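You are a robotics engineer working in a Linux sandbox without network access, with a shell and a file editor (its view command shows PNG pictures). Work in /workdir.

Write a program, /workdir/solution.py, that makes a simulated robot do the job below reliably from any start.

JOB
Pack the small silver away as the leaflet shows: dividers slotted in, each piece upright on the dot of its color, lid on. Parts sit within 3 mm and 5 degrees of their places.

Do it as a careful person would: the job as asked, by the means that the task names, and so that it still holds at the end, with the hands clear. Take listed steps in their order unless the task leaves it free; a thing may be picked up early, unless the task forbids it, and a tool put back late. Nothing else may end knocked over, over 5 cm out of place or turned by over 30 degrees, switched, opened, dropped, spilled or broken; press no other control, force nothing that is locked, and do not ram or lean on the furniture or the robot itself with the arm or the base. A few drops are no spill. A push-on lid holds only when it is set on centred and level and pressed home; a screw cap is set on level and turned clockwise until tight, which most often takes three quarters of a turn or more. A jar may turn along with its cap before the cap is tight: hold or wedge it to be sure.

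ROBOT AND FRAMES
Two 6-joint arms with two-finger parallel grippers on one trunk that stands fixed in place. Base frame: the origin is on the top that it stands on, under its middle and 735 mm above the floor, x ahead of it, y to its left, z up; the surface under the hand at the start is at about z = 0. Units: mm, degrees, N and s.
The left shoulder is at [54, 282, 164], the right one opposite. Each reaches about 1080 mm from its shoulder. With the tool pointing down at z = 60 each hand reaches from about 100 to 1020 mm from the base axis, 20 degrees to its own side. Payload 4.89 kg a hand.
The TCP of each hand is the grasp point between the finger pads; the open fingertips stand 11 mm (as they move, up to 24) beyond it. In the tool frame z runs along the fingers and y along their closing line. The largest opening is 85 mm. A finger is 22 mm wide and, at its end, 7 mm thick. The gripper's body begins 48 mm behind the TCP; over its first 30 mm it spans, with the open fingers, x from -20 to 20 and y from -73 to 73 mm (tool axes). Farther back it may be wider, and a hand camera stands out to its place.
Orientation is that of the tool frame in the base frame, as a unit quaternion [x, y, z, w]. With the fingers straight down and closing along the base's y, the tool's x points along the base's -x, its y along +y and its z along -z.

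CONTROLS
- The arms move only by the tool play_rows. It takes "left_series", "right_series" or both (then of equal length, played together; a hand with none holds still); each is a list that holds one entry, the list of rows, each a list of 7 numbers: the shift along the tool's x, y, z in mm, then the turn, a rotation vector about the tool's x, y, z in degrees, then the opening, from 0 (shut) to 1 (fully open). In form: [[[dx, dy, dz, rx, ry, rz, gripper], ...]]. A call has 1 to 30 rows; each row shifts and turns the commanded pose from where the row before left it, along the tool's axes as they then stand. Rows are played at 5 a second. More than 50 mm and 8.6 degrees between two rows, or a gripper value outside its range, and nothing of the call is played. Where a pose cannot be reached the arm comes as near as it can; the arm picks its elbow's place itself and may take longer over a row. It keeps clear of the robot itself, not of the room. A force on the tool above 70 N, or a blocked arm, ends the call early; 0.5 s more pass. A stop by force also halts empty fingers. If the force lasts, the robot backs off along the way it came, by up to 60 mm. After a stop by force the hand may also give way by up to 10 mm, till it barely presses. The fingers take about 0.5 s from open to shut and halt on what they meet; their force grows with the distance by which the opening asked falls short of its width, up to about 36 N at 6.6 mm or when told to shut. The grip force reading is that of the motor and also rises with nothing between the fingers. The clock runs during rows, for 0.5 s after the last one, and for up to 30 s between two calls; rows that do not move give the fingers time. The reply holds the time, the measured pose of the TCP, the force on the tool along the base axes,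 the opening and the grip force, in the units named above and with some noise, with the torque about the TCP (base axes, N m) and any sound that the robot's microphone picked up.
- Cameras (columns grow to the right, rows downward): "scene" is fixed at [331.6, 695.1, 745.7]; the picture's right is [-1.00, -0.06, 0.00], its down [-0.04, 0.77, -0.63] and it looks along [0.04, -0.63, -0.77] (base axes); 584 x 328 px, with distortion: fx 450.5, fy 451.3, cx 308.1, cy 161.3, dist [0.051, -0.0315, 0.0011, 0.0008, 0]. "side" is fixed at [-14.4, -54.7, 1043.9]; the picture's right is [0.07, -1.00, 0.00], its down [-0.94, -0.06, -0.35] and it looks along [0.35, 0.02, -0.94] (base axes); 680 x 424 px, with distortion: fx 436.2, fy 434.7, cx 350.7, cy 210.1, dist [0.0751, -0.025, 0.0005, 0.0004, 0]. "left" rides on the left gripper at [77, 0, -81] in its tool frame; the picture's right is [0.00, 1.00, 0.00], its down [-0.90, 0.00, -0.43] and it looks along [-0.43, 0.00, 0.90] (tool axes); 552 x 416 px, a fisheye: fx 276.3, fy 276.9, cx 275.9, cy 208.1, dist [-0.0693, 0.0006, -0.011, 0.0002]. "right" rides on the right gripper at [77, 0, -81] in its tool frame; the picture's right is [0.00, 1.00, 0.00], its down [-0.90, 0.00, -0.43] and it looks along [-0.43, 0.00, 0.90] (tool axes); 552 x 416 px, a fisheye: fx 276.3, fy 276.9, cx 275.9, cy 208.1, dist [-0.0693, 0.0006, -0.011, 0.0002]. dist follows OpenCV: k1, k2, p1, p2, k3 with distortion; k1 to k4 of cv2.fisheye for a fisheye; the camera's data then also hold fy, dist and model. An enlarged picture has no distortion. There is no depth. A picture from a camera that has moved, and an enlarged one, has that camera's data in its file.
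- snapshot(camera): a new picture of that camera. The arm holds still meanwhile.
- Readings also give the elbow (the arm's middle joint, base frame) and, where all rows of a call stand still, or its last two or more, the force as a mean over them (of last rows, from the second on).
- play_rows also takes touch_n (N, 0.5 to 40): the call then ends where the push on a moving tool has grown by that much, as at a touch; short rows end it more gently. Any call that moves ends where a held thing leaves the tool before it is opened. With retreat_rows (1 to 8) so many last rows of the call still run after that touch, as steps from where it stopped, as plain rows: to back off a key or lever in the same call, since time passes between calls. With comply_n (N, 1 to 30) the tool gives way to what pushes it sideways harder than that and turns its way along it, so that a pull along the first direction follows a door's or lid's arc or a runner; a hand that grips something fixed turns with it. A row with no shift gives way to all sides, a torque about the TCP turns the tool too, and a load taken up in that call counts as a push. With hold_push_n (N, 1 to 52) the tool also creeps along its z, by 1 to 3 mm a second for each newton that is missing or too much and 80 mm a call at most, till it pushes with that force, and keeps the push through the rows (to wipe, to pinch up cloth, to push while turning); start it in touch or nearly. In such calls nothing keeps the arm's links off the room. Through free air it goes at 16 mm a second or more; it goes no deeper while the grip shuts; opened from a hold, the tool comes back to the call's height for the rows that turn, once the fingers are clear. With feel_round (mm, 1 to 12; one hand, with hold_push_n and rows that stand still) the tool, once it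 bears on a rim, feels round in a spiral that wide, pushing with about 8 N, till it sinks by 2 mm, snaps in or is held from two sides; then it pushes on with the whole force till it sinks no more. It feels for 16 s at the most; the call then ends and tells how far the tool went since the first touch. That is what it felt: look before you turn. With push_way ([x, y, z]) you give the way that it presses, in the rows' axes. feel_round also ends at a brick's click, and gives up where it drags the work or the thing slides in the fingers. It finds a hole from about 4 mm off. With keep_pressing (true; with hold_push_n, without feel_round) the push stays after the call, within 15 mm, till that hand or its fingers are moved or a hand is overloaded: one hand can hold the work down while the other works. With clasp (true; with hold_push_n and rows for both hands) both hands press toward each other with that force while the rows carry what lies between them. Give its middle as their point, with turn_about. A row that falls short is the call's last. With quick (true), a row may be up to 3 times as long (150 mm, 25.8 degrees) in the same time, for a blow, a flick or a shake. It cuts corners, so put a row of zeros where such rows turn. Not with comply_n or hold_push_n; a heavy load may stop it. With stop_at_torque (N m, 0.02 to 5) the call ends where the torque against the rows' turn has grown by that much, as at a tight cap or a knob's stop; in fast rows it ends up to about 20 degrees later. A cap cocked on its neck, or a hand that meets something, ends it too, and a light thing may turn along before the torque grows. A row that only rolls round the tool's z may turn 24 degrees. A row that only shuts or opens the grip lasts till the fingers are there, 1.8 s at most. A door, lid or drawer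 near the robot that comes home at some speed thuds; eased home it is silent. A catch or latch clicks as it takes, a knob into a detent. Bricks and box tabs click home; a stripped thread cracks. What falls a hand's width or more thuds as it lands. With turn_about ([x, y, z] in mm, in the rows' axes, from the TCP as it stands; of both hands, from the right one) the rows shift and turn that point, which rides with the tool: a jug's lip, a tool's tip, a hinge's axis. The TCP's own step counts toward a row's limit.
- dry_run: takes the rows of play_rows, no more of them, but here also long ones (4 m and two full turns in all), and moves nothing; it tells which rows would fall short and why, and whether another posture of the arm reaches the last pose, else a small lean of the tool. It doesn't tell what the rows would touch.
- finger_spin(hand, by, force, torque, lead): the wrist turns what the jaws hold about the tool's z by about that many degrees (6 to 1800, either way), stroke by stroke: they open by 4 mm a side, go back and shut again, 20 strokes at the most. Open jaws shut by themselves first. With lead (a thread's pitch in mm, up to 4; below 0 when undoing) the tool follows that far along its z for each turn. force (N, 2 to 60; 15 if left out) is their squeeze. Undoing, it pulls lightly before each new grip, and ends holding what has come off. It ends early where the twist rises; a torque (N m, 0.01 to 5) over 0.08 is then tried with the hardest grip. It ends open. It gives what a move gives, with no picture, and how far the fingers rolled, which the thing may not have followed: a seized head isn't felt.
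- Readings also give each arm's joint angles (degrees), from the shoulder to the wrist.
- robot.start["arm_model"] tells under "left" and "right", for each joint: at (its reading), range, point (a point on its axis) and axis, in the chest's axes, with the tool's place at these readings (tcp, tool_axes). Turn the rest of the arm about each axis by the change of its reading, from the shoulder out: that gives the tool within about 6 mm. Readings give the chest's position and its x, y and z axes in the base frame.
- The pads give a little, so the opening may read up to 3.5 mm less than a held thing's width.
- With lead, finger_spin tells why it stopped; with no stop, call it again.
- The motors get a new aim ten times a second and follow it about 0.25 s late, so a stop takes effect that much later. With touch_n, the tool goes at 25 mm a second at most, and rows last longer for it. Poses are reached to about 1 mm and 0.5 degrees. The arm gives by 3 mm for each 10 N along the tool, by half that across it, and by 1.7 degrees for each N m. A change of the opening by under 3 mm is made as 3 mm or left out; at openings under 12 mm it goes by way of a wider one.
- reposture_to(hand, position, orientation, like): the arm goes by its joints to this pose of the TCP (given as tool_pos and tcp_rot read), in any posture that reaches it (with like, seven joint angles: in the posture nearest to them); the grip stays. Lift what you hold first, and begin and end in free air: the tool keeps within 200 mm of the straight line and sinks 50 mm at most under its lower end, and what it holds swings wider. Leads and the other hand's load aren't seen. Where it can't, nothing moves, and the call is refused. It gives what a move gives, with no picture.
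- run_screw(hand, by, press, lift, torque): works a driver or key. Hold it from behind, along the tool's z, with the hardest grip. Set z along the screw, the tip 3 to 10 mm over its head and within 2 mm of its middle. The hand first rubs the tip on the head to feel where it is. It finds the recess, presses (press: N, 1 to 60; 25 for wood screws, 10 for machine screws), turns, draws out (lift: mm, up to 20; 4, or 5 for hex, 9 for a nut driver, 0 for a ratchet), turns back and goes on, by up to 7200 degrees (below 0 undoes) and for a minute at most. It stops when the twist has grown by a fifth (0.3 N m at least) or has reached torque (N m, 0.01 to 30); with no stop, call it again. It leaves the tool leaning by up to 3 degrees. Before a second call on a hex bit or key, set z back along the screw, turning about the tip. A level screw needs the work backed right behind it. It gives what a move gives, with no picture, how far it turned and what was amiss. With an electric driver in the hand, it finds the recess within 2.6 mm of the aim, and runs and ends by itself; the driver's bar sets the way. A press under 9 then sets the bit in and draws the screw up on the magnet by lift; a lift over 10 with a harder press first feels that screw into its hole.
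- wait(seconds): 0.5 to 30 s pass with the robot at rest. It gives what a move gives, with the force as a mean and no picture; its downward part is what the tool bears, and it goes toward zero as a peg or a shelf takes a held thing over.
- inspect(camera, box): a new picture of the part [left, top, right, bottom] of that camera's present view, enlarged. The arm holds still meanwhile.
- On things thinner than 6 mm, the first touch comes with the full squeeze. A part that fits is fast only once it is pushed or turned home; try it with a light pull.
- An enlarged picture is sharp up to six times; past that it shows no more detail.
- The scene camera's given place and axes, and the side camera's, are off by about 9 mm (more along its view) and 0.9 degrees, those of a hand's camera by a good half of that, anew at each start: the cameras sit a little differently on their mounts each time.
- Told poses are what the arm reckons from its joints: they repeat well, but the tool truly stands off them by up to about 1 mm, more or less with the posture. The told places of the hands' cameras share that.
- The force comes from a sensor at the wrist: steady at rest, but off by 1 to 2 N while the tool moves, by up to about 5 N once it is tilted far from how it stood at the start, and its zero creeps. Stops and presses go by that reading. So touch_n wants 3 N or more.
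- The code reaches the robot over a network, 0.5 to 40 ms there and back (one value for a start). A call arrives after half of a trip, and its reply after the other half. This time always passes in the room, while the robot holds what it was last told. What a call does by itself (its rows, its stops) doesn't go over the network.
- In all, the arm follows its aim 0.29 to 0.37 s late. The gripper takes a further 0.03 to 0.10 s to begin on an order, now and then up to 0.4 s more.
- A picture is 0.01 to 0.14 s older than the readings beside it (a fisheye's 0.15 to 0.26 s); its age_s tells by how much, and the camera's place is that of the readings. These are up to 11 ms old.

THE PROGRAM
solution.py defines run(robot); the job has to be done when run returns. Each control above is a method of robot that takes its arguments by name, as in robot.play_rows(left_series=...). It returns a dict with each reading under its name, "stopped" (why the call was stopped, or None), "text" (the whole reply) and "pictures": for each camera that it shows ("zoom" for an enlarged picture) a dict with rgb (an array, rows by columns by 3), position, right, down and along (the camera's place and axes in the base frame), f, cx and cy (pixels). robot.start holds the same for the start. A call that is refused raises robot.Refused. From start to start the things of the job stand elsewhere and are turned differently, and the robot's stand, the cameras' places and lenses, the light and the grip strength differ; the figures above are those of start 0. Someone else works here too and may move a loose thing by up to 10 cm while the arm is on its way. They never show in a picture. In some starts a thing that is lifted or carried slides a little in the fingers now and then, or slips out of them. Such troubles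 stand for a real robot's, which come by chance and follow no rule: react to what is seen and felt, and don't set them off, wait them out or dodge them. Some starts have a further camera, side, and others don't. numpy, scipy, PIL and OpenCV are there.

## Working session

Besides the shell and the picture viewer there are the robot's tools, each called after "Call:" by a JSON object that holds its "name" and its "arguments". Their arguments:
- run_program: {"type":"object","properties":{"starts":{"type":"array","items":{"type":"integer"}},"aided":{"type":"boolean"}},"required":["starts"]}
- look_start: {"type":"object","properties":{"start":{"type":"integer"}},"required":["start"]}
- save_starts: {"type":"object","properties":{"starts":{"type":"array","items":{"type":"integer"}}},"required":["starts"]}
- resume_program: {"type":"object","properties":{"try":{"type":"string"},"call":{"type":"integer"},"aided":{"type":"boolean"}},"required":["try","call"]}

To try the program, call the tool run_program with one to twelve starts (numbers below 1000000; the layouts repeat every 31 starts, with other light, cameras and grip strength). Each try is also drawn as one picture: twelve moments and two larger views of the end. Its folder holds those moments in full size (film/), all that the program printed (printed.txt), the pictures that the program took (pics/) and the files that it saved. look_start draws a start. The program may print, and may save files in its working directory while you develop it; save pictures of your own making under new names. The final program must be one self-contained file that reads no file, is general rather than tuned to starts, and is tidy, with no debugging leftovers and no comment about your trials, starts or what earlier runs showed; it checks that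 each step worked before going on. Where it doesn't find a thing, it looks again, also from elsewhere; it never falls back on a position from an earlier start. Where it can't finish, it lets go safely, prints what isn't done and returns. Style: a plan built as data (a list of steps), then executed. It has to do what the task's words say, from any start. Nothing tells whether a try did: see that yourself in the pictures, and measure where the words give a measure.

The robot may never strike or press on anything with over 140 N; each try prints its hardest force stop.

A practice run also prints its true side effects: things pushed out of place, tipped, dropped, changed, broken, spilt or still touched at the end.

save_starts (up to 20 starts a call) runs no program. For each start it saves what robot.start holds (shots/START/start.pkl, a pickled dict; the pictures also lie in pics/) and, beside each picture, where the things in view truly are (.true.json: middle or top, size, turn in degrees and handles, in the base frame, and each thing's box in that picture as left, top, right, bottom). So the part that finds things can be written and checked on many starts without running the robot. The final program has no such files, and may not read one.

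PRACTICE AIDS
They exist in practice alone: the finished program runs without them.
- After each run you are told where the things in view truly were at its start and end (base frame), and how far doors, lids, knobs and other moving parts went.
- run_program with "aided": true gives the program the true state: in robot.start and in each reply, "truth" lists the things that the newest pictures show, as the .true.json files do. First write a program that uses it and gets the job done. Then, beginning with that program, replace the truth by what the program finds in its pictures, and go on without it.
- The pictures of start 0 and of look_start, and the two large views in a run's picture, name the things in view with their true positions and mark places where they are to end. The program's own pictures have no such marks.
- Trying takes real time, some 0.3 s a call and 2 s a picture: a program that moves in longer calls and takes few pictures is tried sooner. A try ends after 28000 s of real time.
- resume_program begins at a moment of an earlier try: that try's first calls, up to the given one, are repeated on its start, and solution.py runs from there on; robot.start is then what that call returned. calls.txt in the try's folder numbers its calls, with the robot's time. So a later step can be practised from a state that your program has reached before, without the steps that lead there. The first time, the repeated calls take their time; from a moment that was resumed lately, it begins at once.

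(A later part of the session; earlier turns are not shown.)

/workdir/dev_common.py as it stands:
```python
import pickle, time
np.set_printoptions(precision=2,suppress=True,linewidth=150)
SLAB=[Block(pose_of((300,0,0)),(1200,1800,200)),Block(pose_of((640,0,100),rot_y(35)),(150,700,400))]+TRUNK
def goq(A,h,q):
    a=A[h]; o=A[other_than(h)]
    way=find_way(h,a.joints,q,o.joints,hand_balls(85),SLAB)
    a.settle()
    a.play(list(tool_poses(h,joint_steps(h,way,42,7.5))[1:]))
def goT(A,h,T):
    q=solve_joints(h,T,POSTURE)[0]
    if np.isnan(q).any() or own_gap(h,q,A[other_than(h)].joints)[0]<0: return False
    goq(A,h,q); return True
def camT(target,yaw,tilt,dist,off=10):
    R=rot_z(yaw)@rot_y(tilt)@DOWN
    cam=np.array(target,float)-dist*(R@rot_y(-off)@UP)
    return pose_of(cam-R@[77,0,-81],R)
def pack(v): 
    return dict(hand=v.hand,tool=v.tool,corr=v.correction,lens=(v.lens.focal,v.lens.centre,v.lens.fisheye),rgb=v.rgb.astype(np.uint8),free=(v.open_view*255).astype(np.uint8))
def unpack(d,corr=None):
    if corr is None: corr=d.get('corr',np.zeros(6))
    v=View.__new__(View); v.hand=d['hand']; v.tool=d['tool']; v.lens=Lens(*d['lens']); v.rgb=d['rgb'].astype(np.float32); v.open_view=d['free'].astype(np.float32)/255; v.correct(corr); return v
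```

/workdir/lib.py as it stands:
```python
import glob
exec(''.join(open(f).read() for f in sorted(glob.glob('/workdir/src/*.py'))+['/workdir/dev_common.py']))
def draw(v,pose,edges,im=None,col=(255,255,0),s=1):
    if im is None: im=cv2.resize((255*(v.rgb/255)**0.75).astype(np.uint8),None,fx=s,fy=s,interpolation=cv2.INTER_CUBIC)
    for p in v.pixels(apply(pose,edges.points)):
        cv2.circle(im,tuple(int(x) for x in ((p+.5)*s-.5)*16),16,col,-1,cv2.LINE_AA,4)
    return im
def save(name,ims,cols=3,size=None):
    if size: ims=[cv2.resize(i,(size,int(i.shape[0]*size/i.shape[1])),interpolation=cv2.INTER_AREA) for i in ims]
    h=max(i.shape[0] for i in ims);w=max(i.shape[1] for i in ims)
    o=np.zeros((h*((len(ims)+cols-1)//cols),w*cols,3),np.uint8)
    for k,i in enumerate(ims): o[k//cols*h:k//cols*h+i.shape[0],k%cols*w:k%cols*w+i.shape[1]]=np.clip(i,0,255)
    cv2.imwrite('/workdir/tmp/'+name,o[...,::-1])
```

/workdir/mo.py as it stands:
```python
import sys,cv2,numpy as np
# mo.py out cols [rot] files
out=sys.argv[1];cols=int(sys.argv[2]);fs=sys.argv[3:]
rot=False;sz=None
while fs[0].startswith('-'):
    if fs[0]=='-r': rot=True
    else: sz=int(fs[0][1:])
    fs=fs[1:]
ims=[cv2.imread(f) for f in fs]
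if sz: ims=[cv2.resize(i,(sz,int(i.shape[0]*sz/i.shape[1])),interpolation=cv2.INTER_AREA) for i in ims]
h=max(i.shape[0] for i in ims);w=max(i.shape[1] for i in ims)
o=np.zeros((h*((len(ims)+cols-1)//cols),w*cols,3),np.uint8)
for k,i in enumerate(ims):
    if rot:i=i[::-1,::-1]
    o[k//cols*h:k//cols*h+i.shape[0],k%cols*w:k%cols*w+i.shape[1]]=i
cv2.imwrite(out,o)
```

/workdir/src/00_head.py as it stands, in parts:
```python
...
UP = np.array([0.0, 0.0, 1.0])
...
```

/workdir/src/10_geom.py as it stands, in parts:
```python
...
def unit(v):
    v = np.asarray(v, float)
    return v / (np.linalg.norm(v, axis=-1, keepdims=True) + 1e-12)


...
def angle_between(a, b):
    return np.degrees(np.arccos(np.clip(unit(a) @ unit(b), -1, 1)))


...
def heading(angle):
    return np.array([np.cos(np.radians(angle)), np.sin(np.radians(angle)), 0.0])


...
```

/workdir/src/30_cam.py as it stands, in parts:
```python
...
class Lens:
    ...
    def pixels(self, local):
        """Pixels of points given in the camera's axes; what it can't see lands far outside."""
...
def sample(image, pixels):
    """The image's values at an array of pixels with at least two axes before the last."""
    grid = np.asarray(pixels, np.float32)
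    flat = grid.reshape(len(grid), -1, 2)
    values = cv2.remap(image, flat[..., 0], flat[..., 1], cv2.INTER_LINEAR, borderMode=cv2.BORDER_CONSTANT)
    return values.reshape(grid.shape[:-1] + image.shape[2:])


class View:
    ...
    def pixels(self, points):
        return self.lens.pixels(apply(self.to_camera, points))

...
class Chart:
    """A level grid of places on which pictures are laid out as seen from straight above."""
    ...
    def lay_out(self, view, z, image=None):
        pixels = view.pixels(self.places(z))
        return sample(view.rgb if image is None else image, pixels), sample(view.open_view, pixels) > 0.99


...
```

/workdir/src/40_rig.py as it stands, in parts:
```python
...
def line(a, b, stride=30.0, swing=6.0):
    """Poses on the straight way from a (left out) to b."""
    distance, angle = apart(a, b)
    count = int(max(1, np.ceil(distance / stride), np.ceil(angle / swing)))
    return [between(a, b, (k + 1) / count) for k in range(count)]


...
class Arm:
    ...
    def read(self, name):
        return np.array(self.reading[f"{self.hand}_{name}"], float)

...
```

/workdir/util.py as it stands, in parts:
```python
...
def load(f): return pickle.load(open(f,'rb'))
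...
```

View /workdir/tmp/a.png

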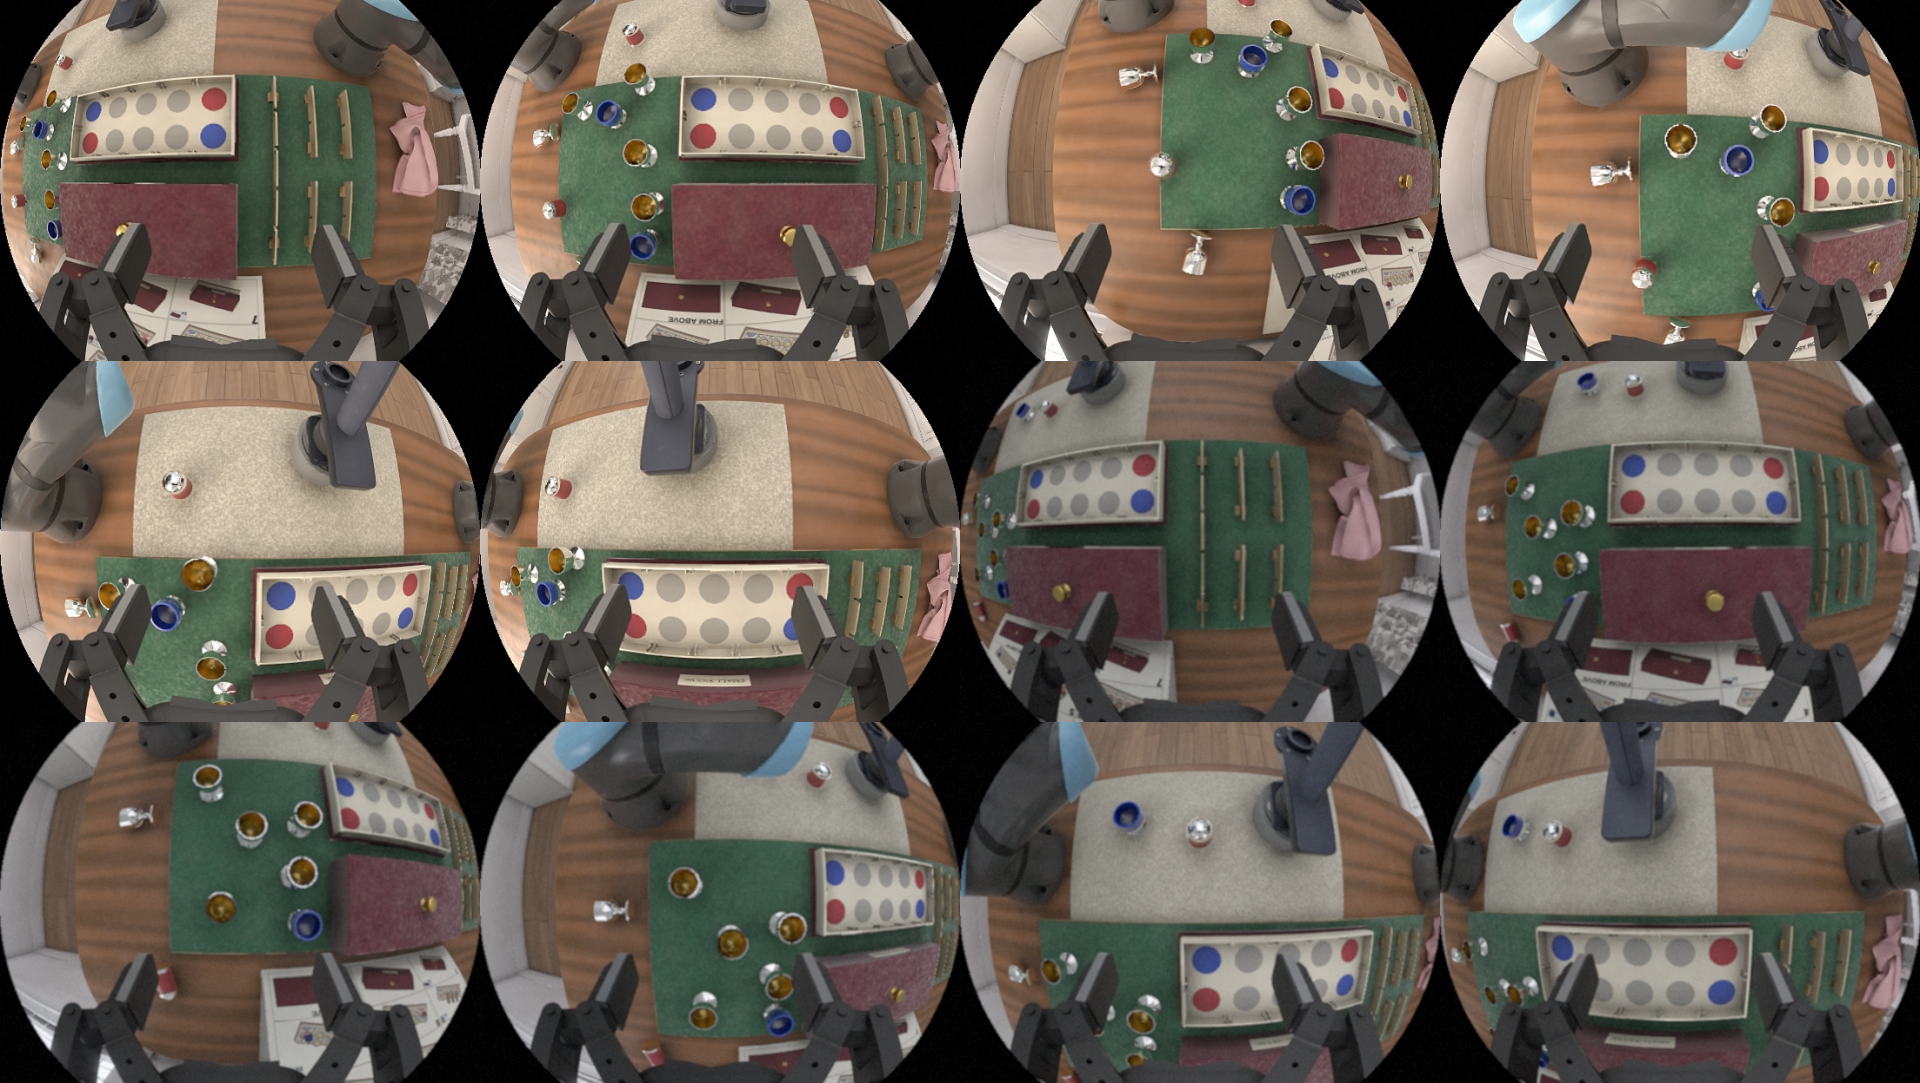

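View /workdir/tmp/b.png

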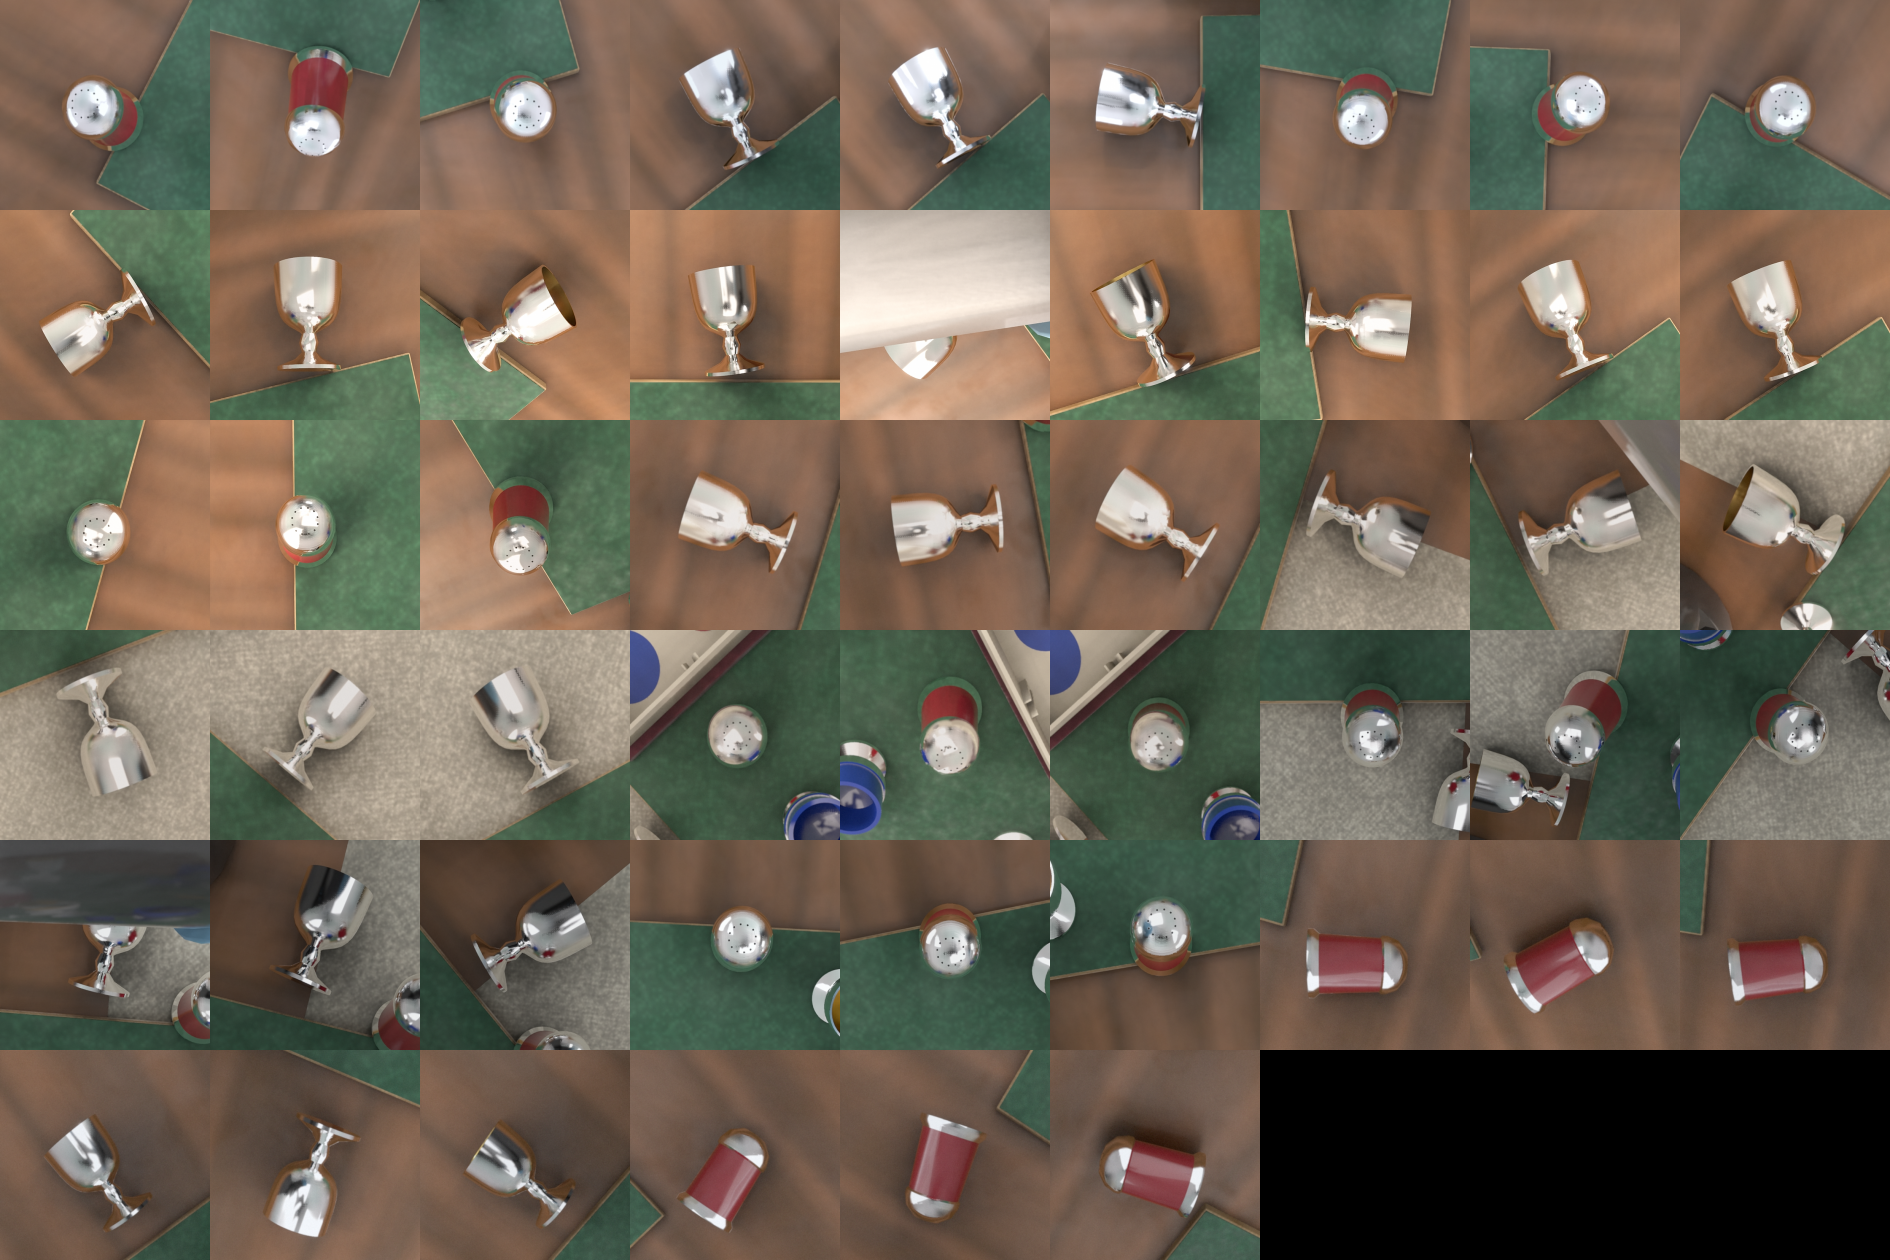

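```bash
cd /workdir && cat > e2.py <<'E'
exec(open('lib.py').read())
def side_ortho(v,centre,axis,s=10,R=32):
    axis=unit(axis); ray=unit(centre-v.eye); ac=unit(np.cross(axis,ray))
    a=np.arange(-R-4,R+4,1/s); b=np.arange(-26,26,1/s)
    P=centre+a[None,:,None]*axis+b[:,None,None]*ac
    im=sample(v.rgb,v.pixels(P)); im=(255*(im/255)**0.7).astype(np.uint8)
    ov=im.copy()
    for x in range(-35,36,5): cv2.line(ov,(int((x+R+4)*s),0),(int((x+R+4)*s),im.shape[0]),(255,255,0),1)
    for y in range(-25,26,5): cv2.line(ov,(0,int((y+26)*s)),(im.shape[1],int((y+26)*s)),(255,255,0),1)
    im=cv2.addWeighted(im,.8,ov,.2,0)
    for x in range(-30,31,10): cv2.putText(im,str(x),(int((x+R+4)*s)-8,12),0,.4,(255,255,0),1)
    print(angle_between(axis,-ray))
    return im
if __name__=='__main__':
    d=pickle.load(open('data/d29.pkl','rb'))
    t,vs=d['close'][0]; vs=[unpack(v) for v in vs]
    # axis from red blob
    for v in vs:
        ch=Chart((483,-452),(563,-372),0.2); im,_=ch.lay_out(v,17)
        m=(np.log(im[...,0]+5)-np.log(im[...,1]+5)>0.7).astype(np.uint8); m=cv2.morphologyEx(m,cv2.MORPH_CLOSE,np.ones((15,15)))
        c=max(cv2.findContours(m,0,1)[0],key=cv2.contourArea); print(cv2.minAreaRect(c))
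    ims=[side_ortho(v,np.array(t['centre']),heading(float(__import__('sys').argv[1]))*np.cos(np.radians(4))-UP*np.sin(np.radians(4))) for v in vs]
    d=pickle.load(open('data/d10.pkl','rb'))
    t,vs=d['close'][0]; vs=[unpack(v) for v in vs]
    ims+=[side_ortho(v,np.array(t['centre']),heading(t['yaw']+90)) for v in vs]
    save('a.png',ims,3,640)
E
python e2.py 10
```

```text
((170.921630859375, 222.95904541015625), (183.38351440429688, 104.53111267089844), 14.588918685913086)
((160.67059326171875, 179.98236083984375), (199.14215087890625, 184.71629333496094), 12.52880859375)
((172.99612426757812, 216.81478881835938), (182.01361083984375, 112.53694152832031), 14.743562698364258)
93.53069096411052
79.67709111080514
93.12199057541096
90.82027195755862
100.2904896205856
72.4830828530116
```

View /workdir/tmp/a.png

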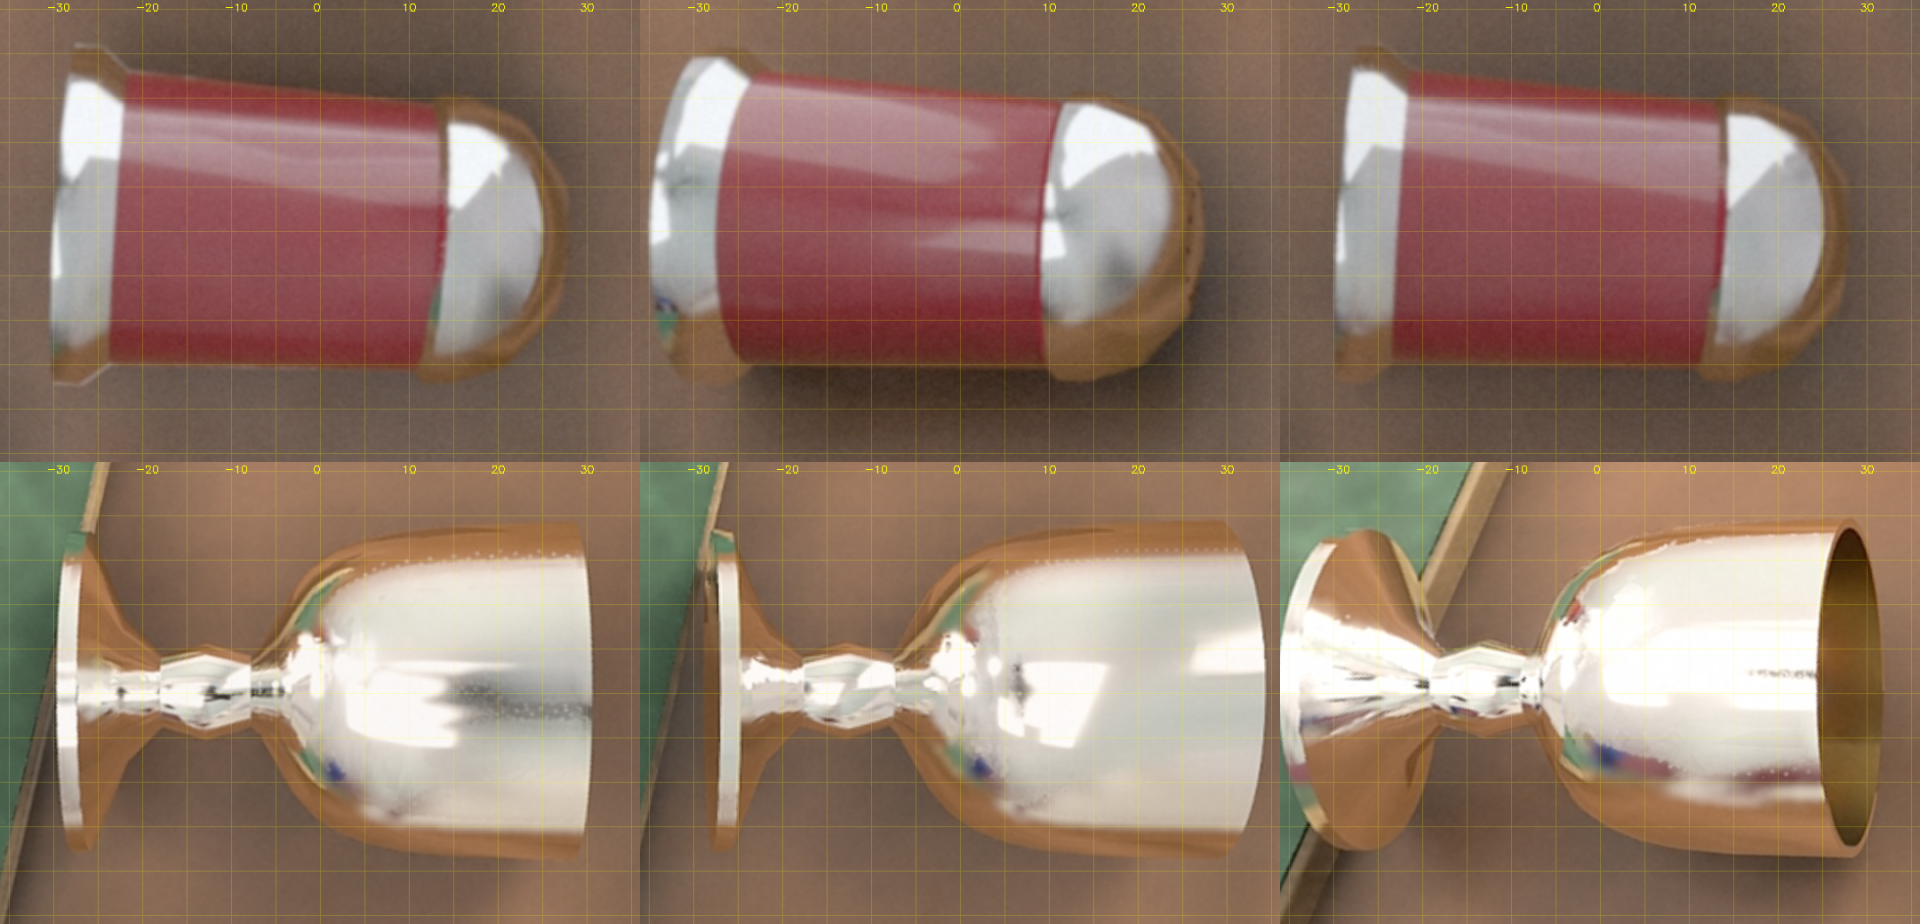

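```bash
cd /workdir && cat > e3.py <<'E'
exec(open('e2.py').read().split("if __name__")[0])
ims=[]
for s in (3,6,10,12,15,29):
    d=pickle.load(open(f'data/d{s}.pkl','rb'))
    for t,vs in d['close']:
        if t['name']=='salt cellar':
            for v in vs:
                v=unpack(v); c=np.array(t['centre'])
                ax=UP if t['tilt']<5 else unit(UP+np.tan(np.radians(t['tilt']))*heading(180))
                a=angle_between(ax,v.eye-c)
                if a>25: ims.append((a,side_ortho(v,c,ax,8,50)))
ims.sort(key=lambda x:-x[0])
save('a.png',[i for a,i in ims[:4]],2)
E
python e3.py; python mo.py tmp/b.png 4 -450 runs/004_start0/p?.png runs/004_start0/c?.png
```

```text
41.65241197254472
29.109477319926793
28.43028847876109
```

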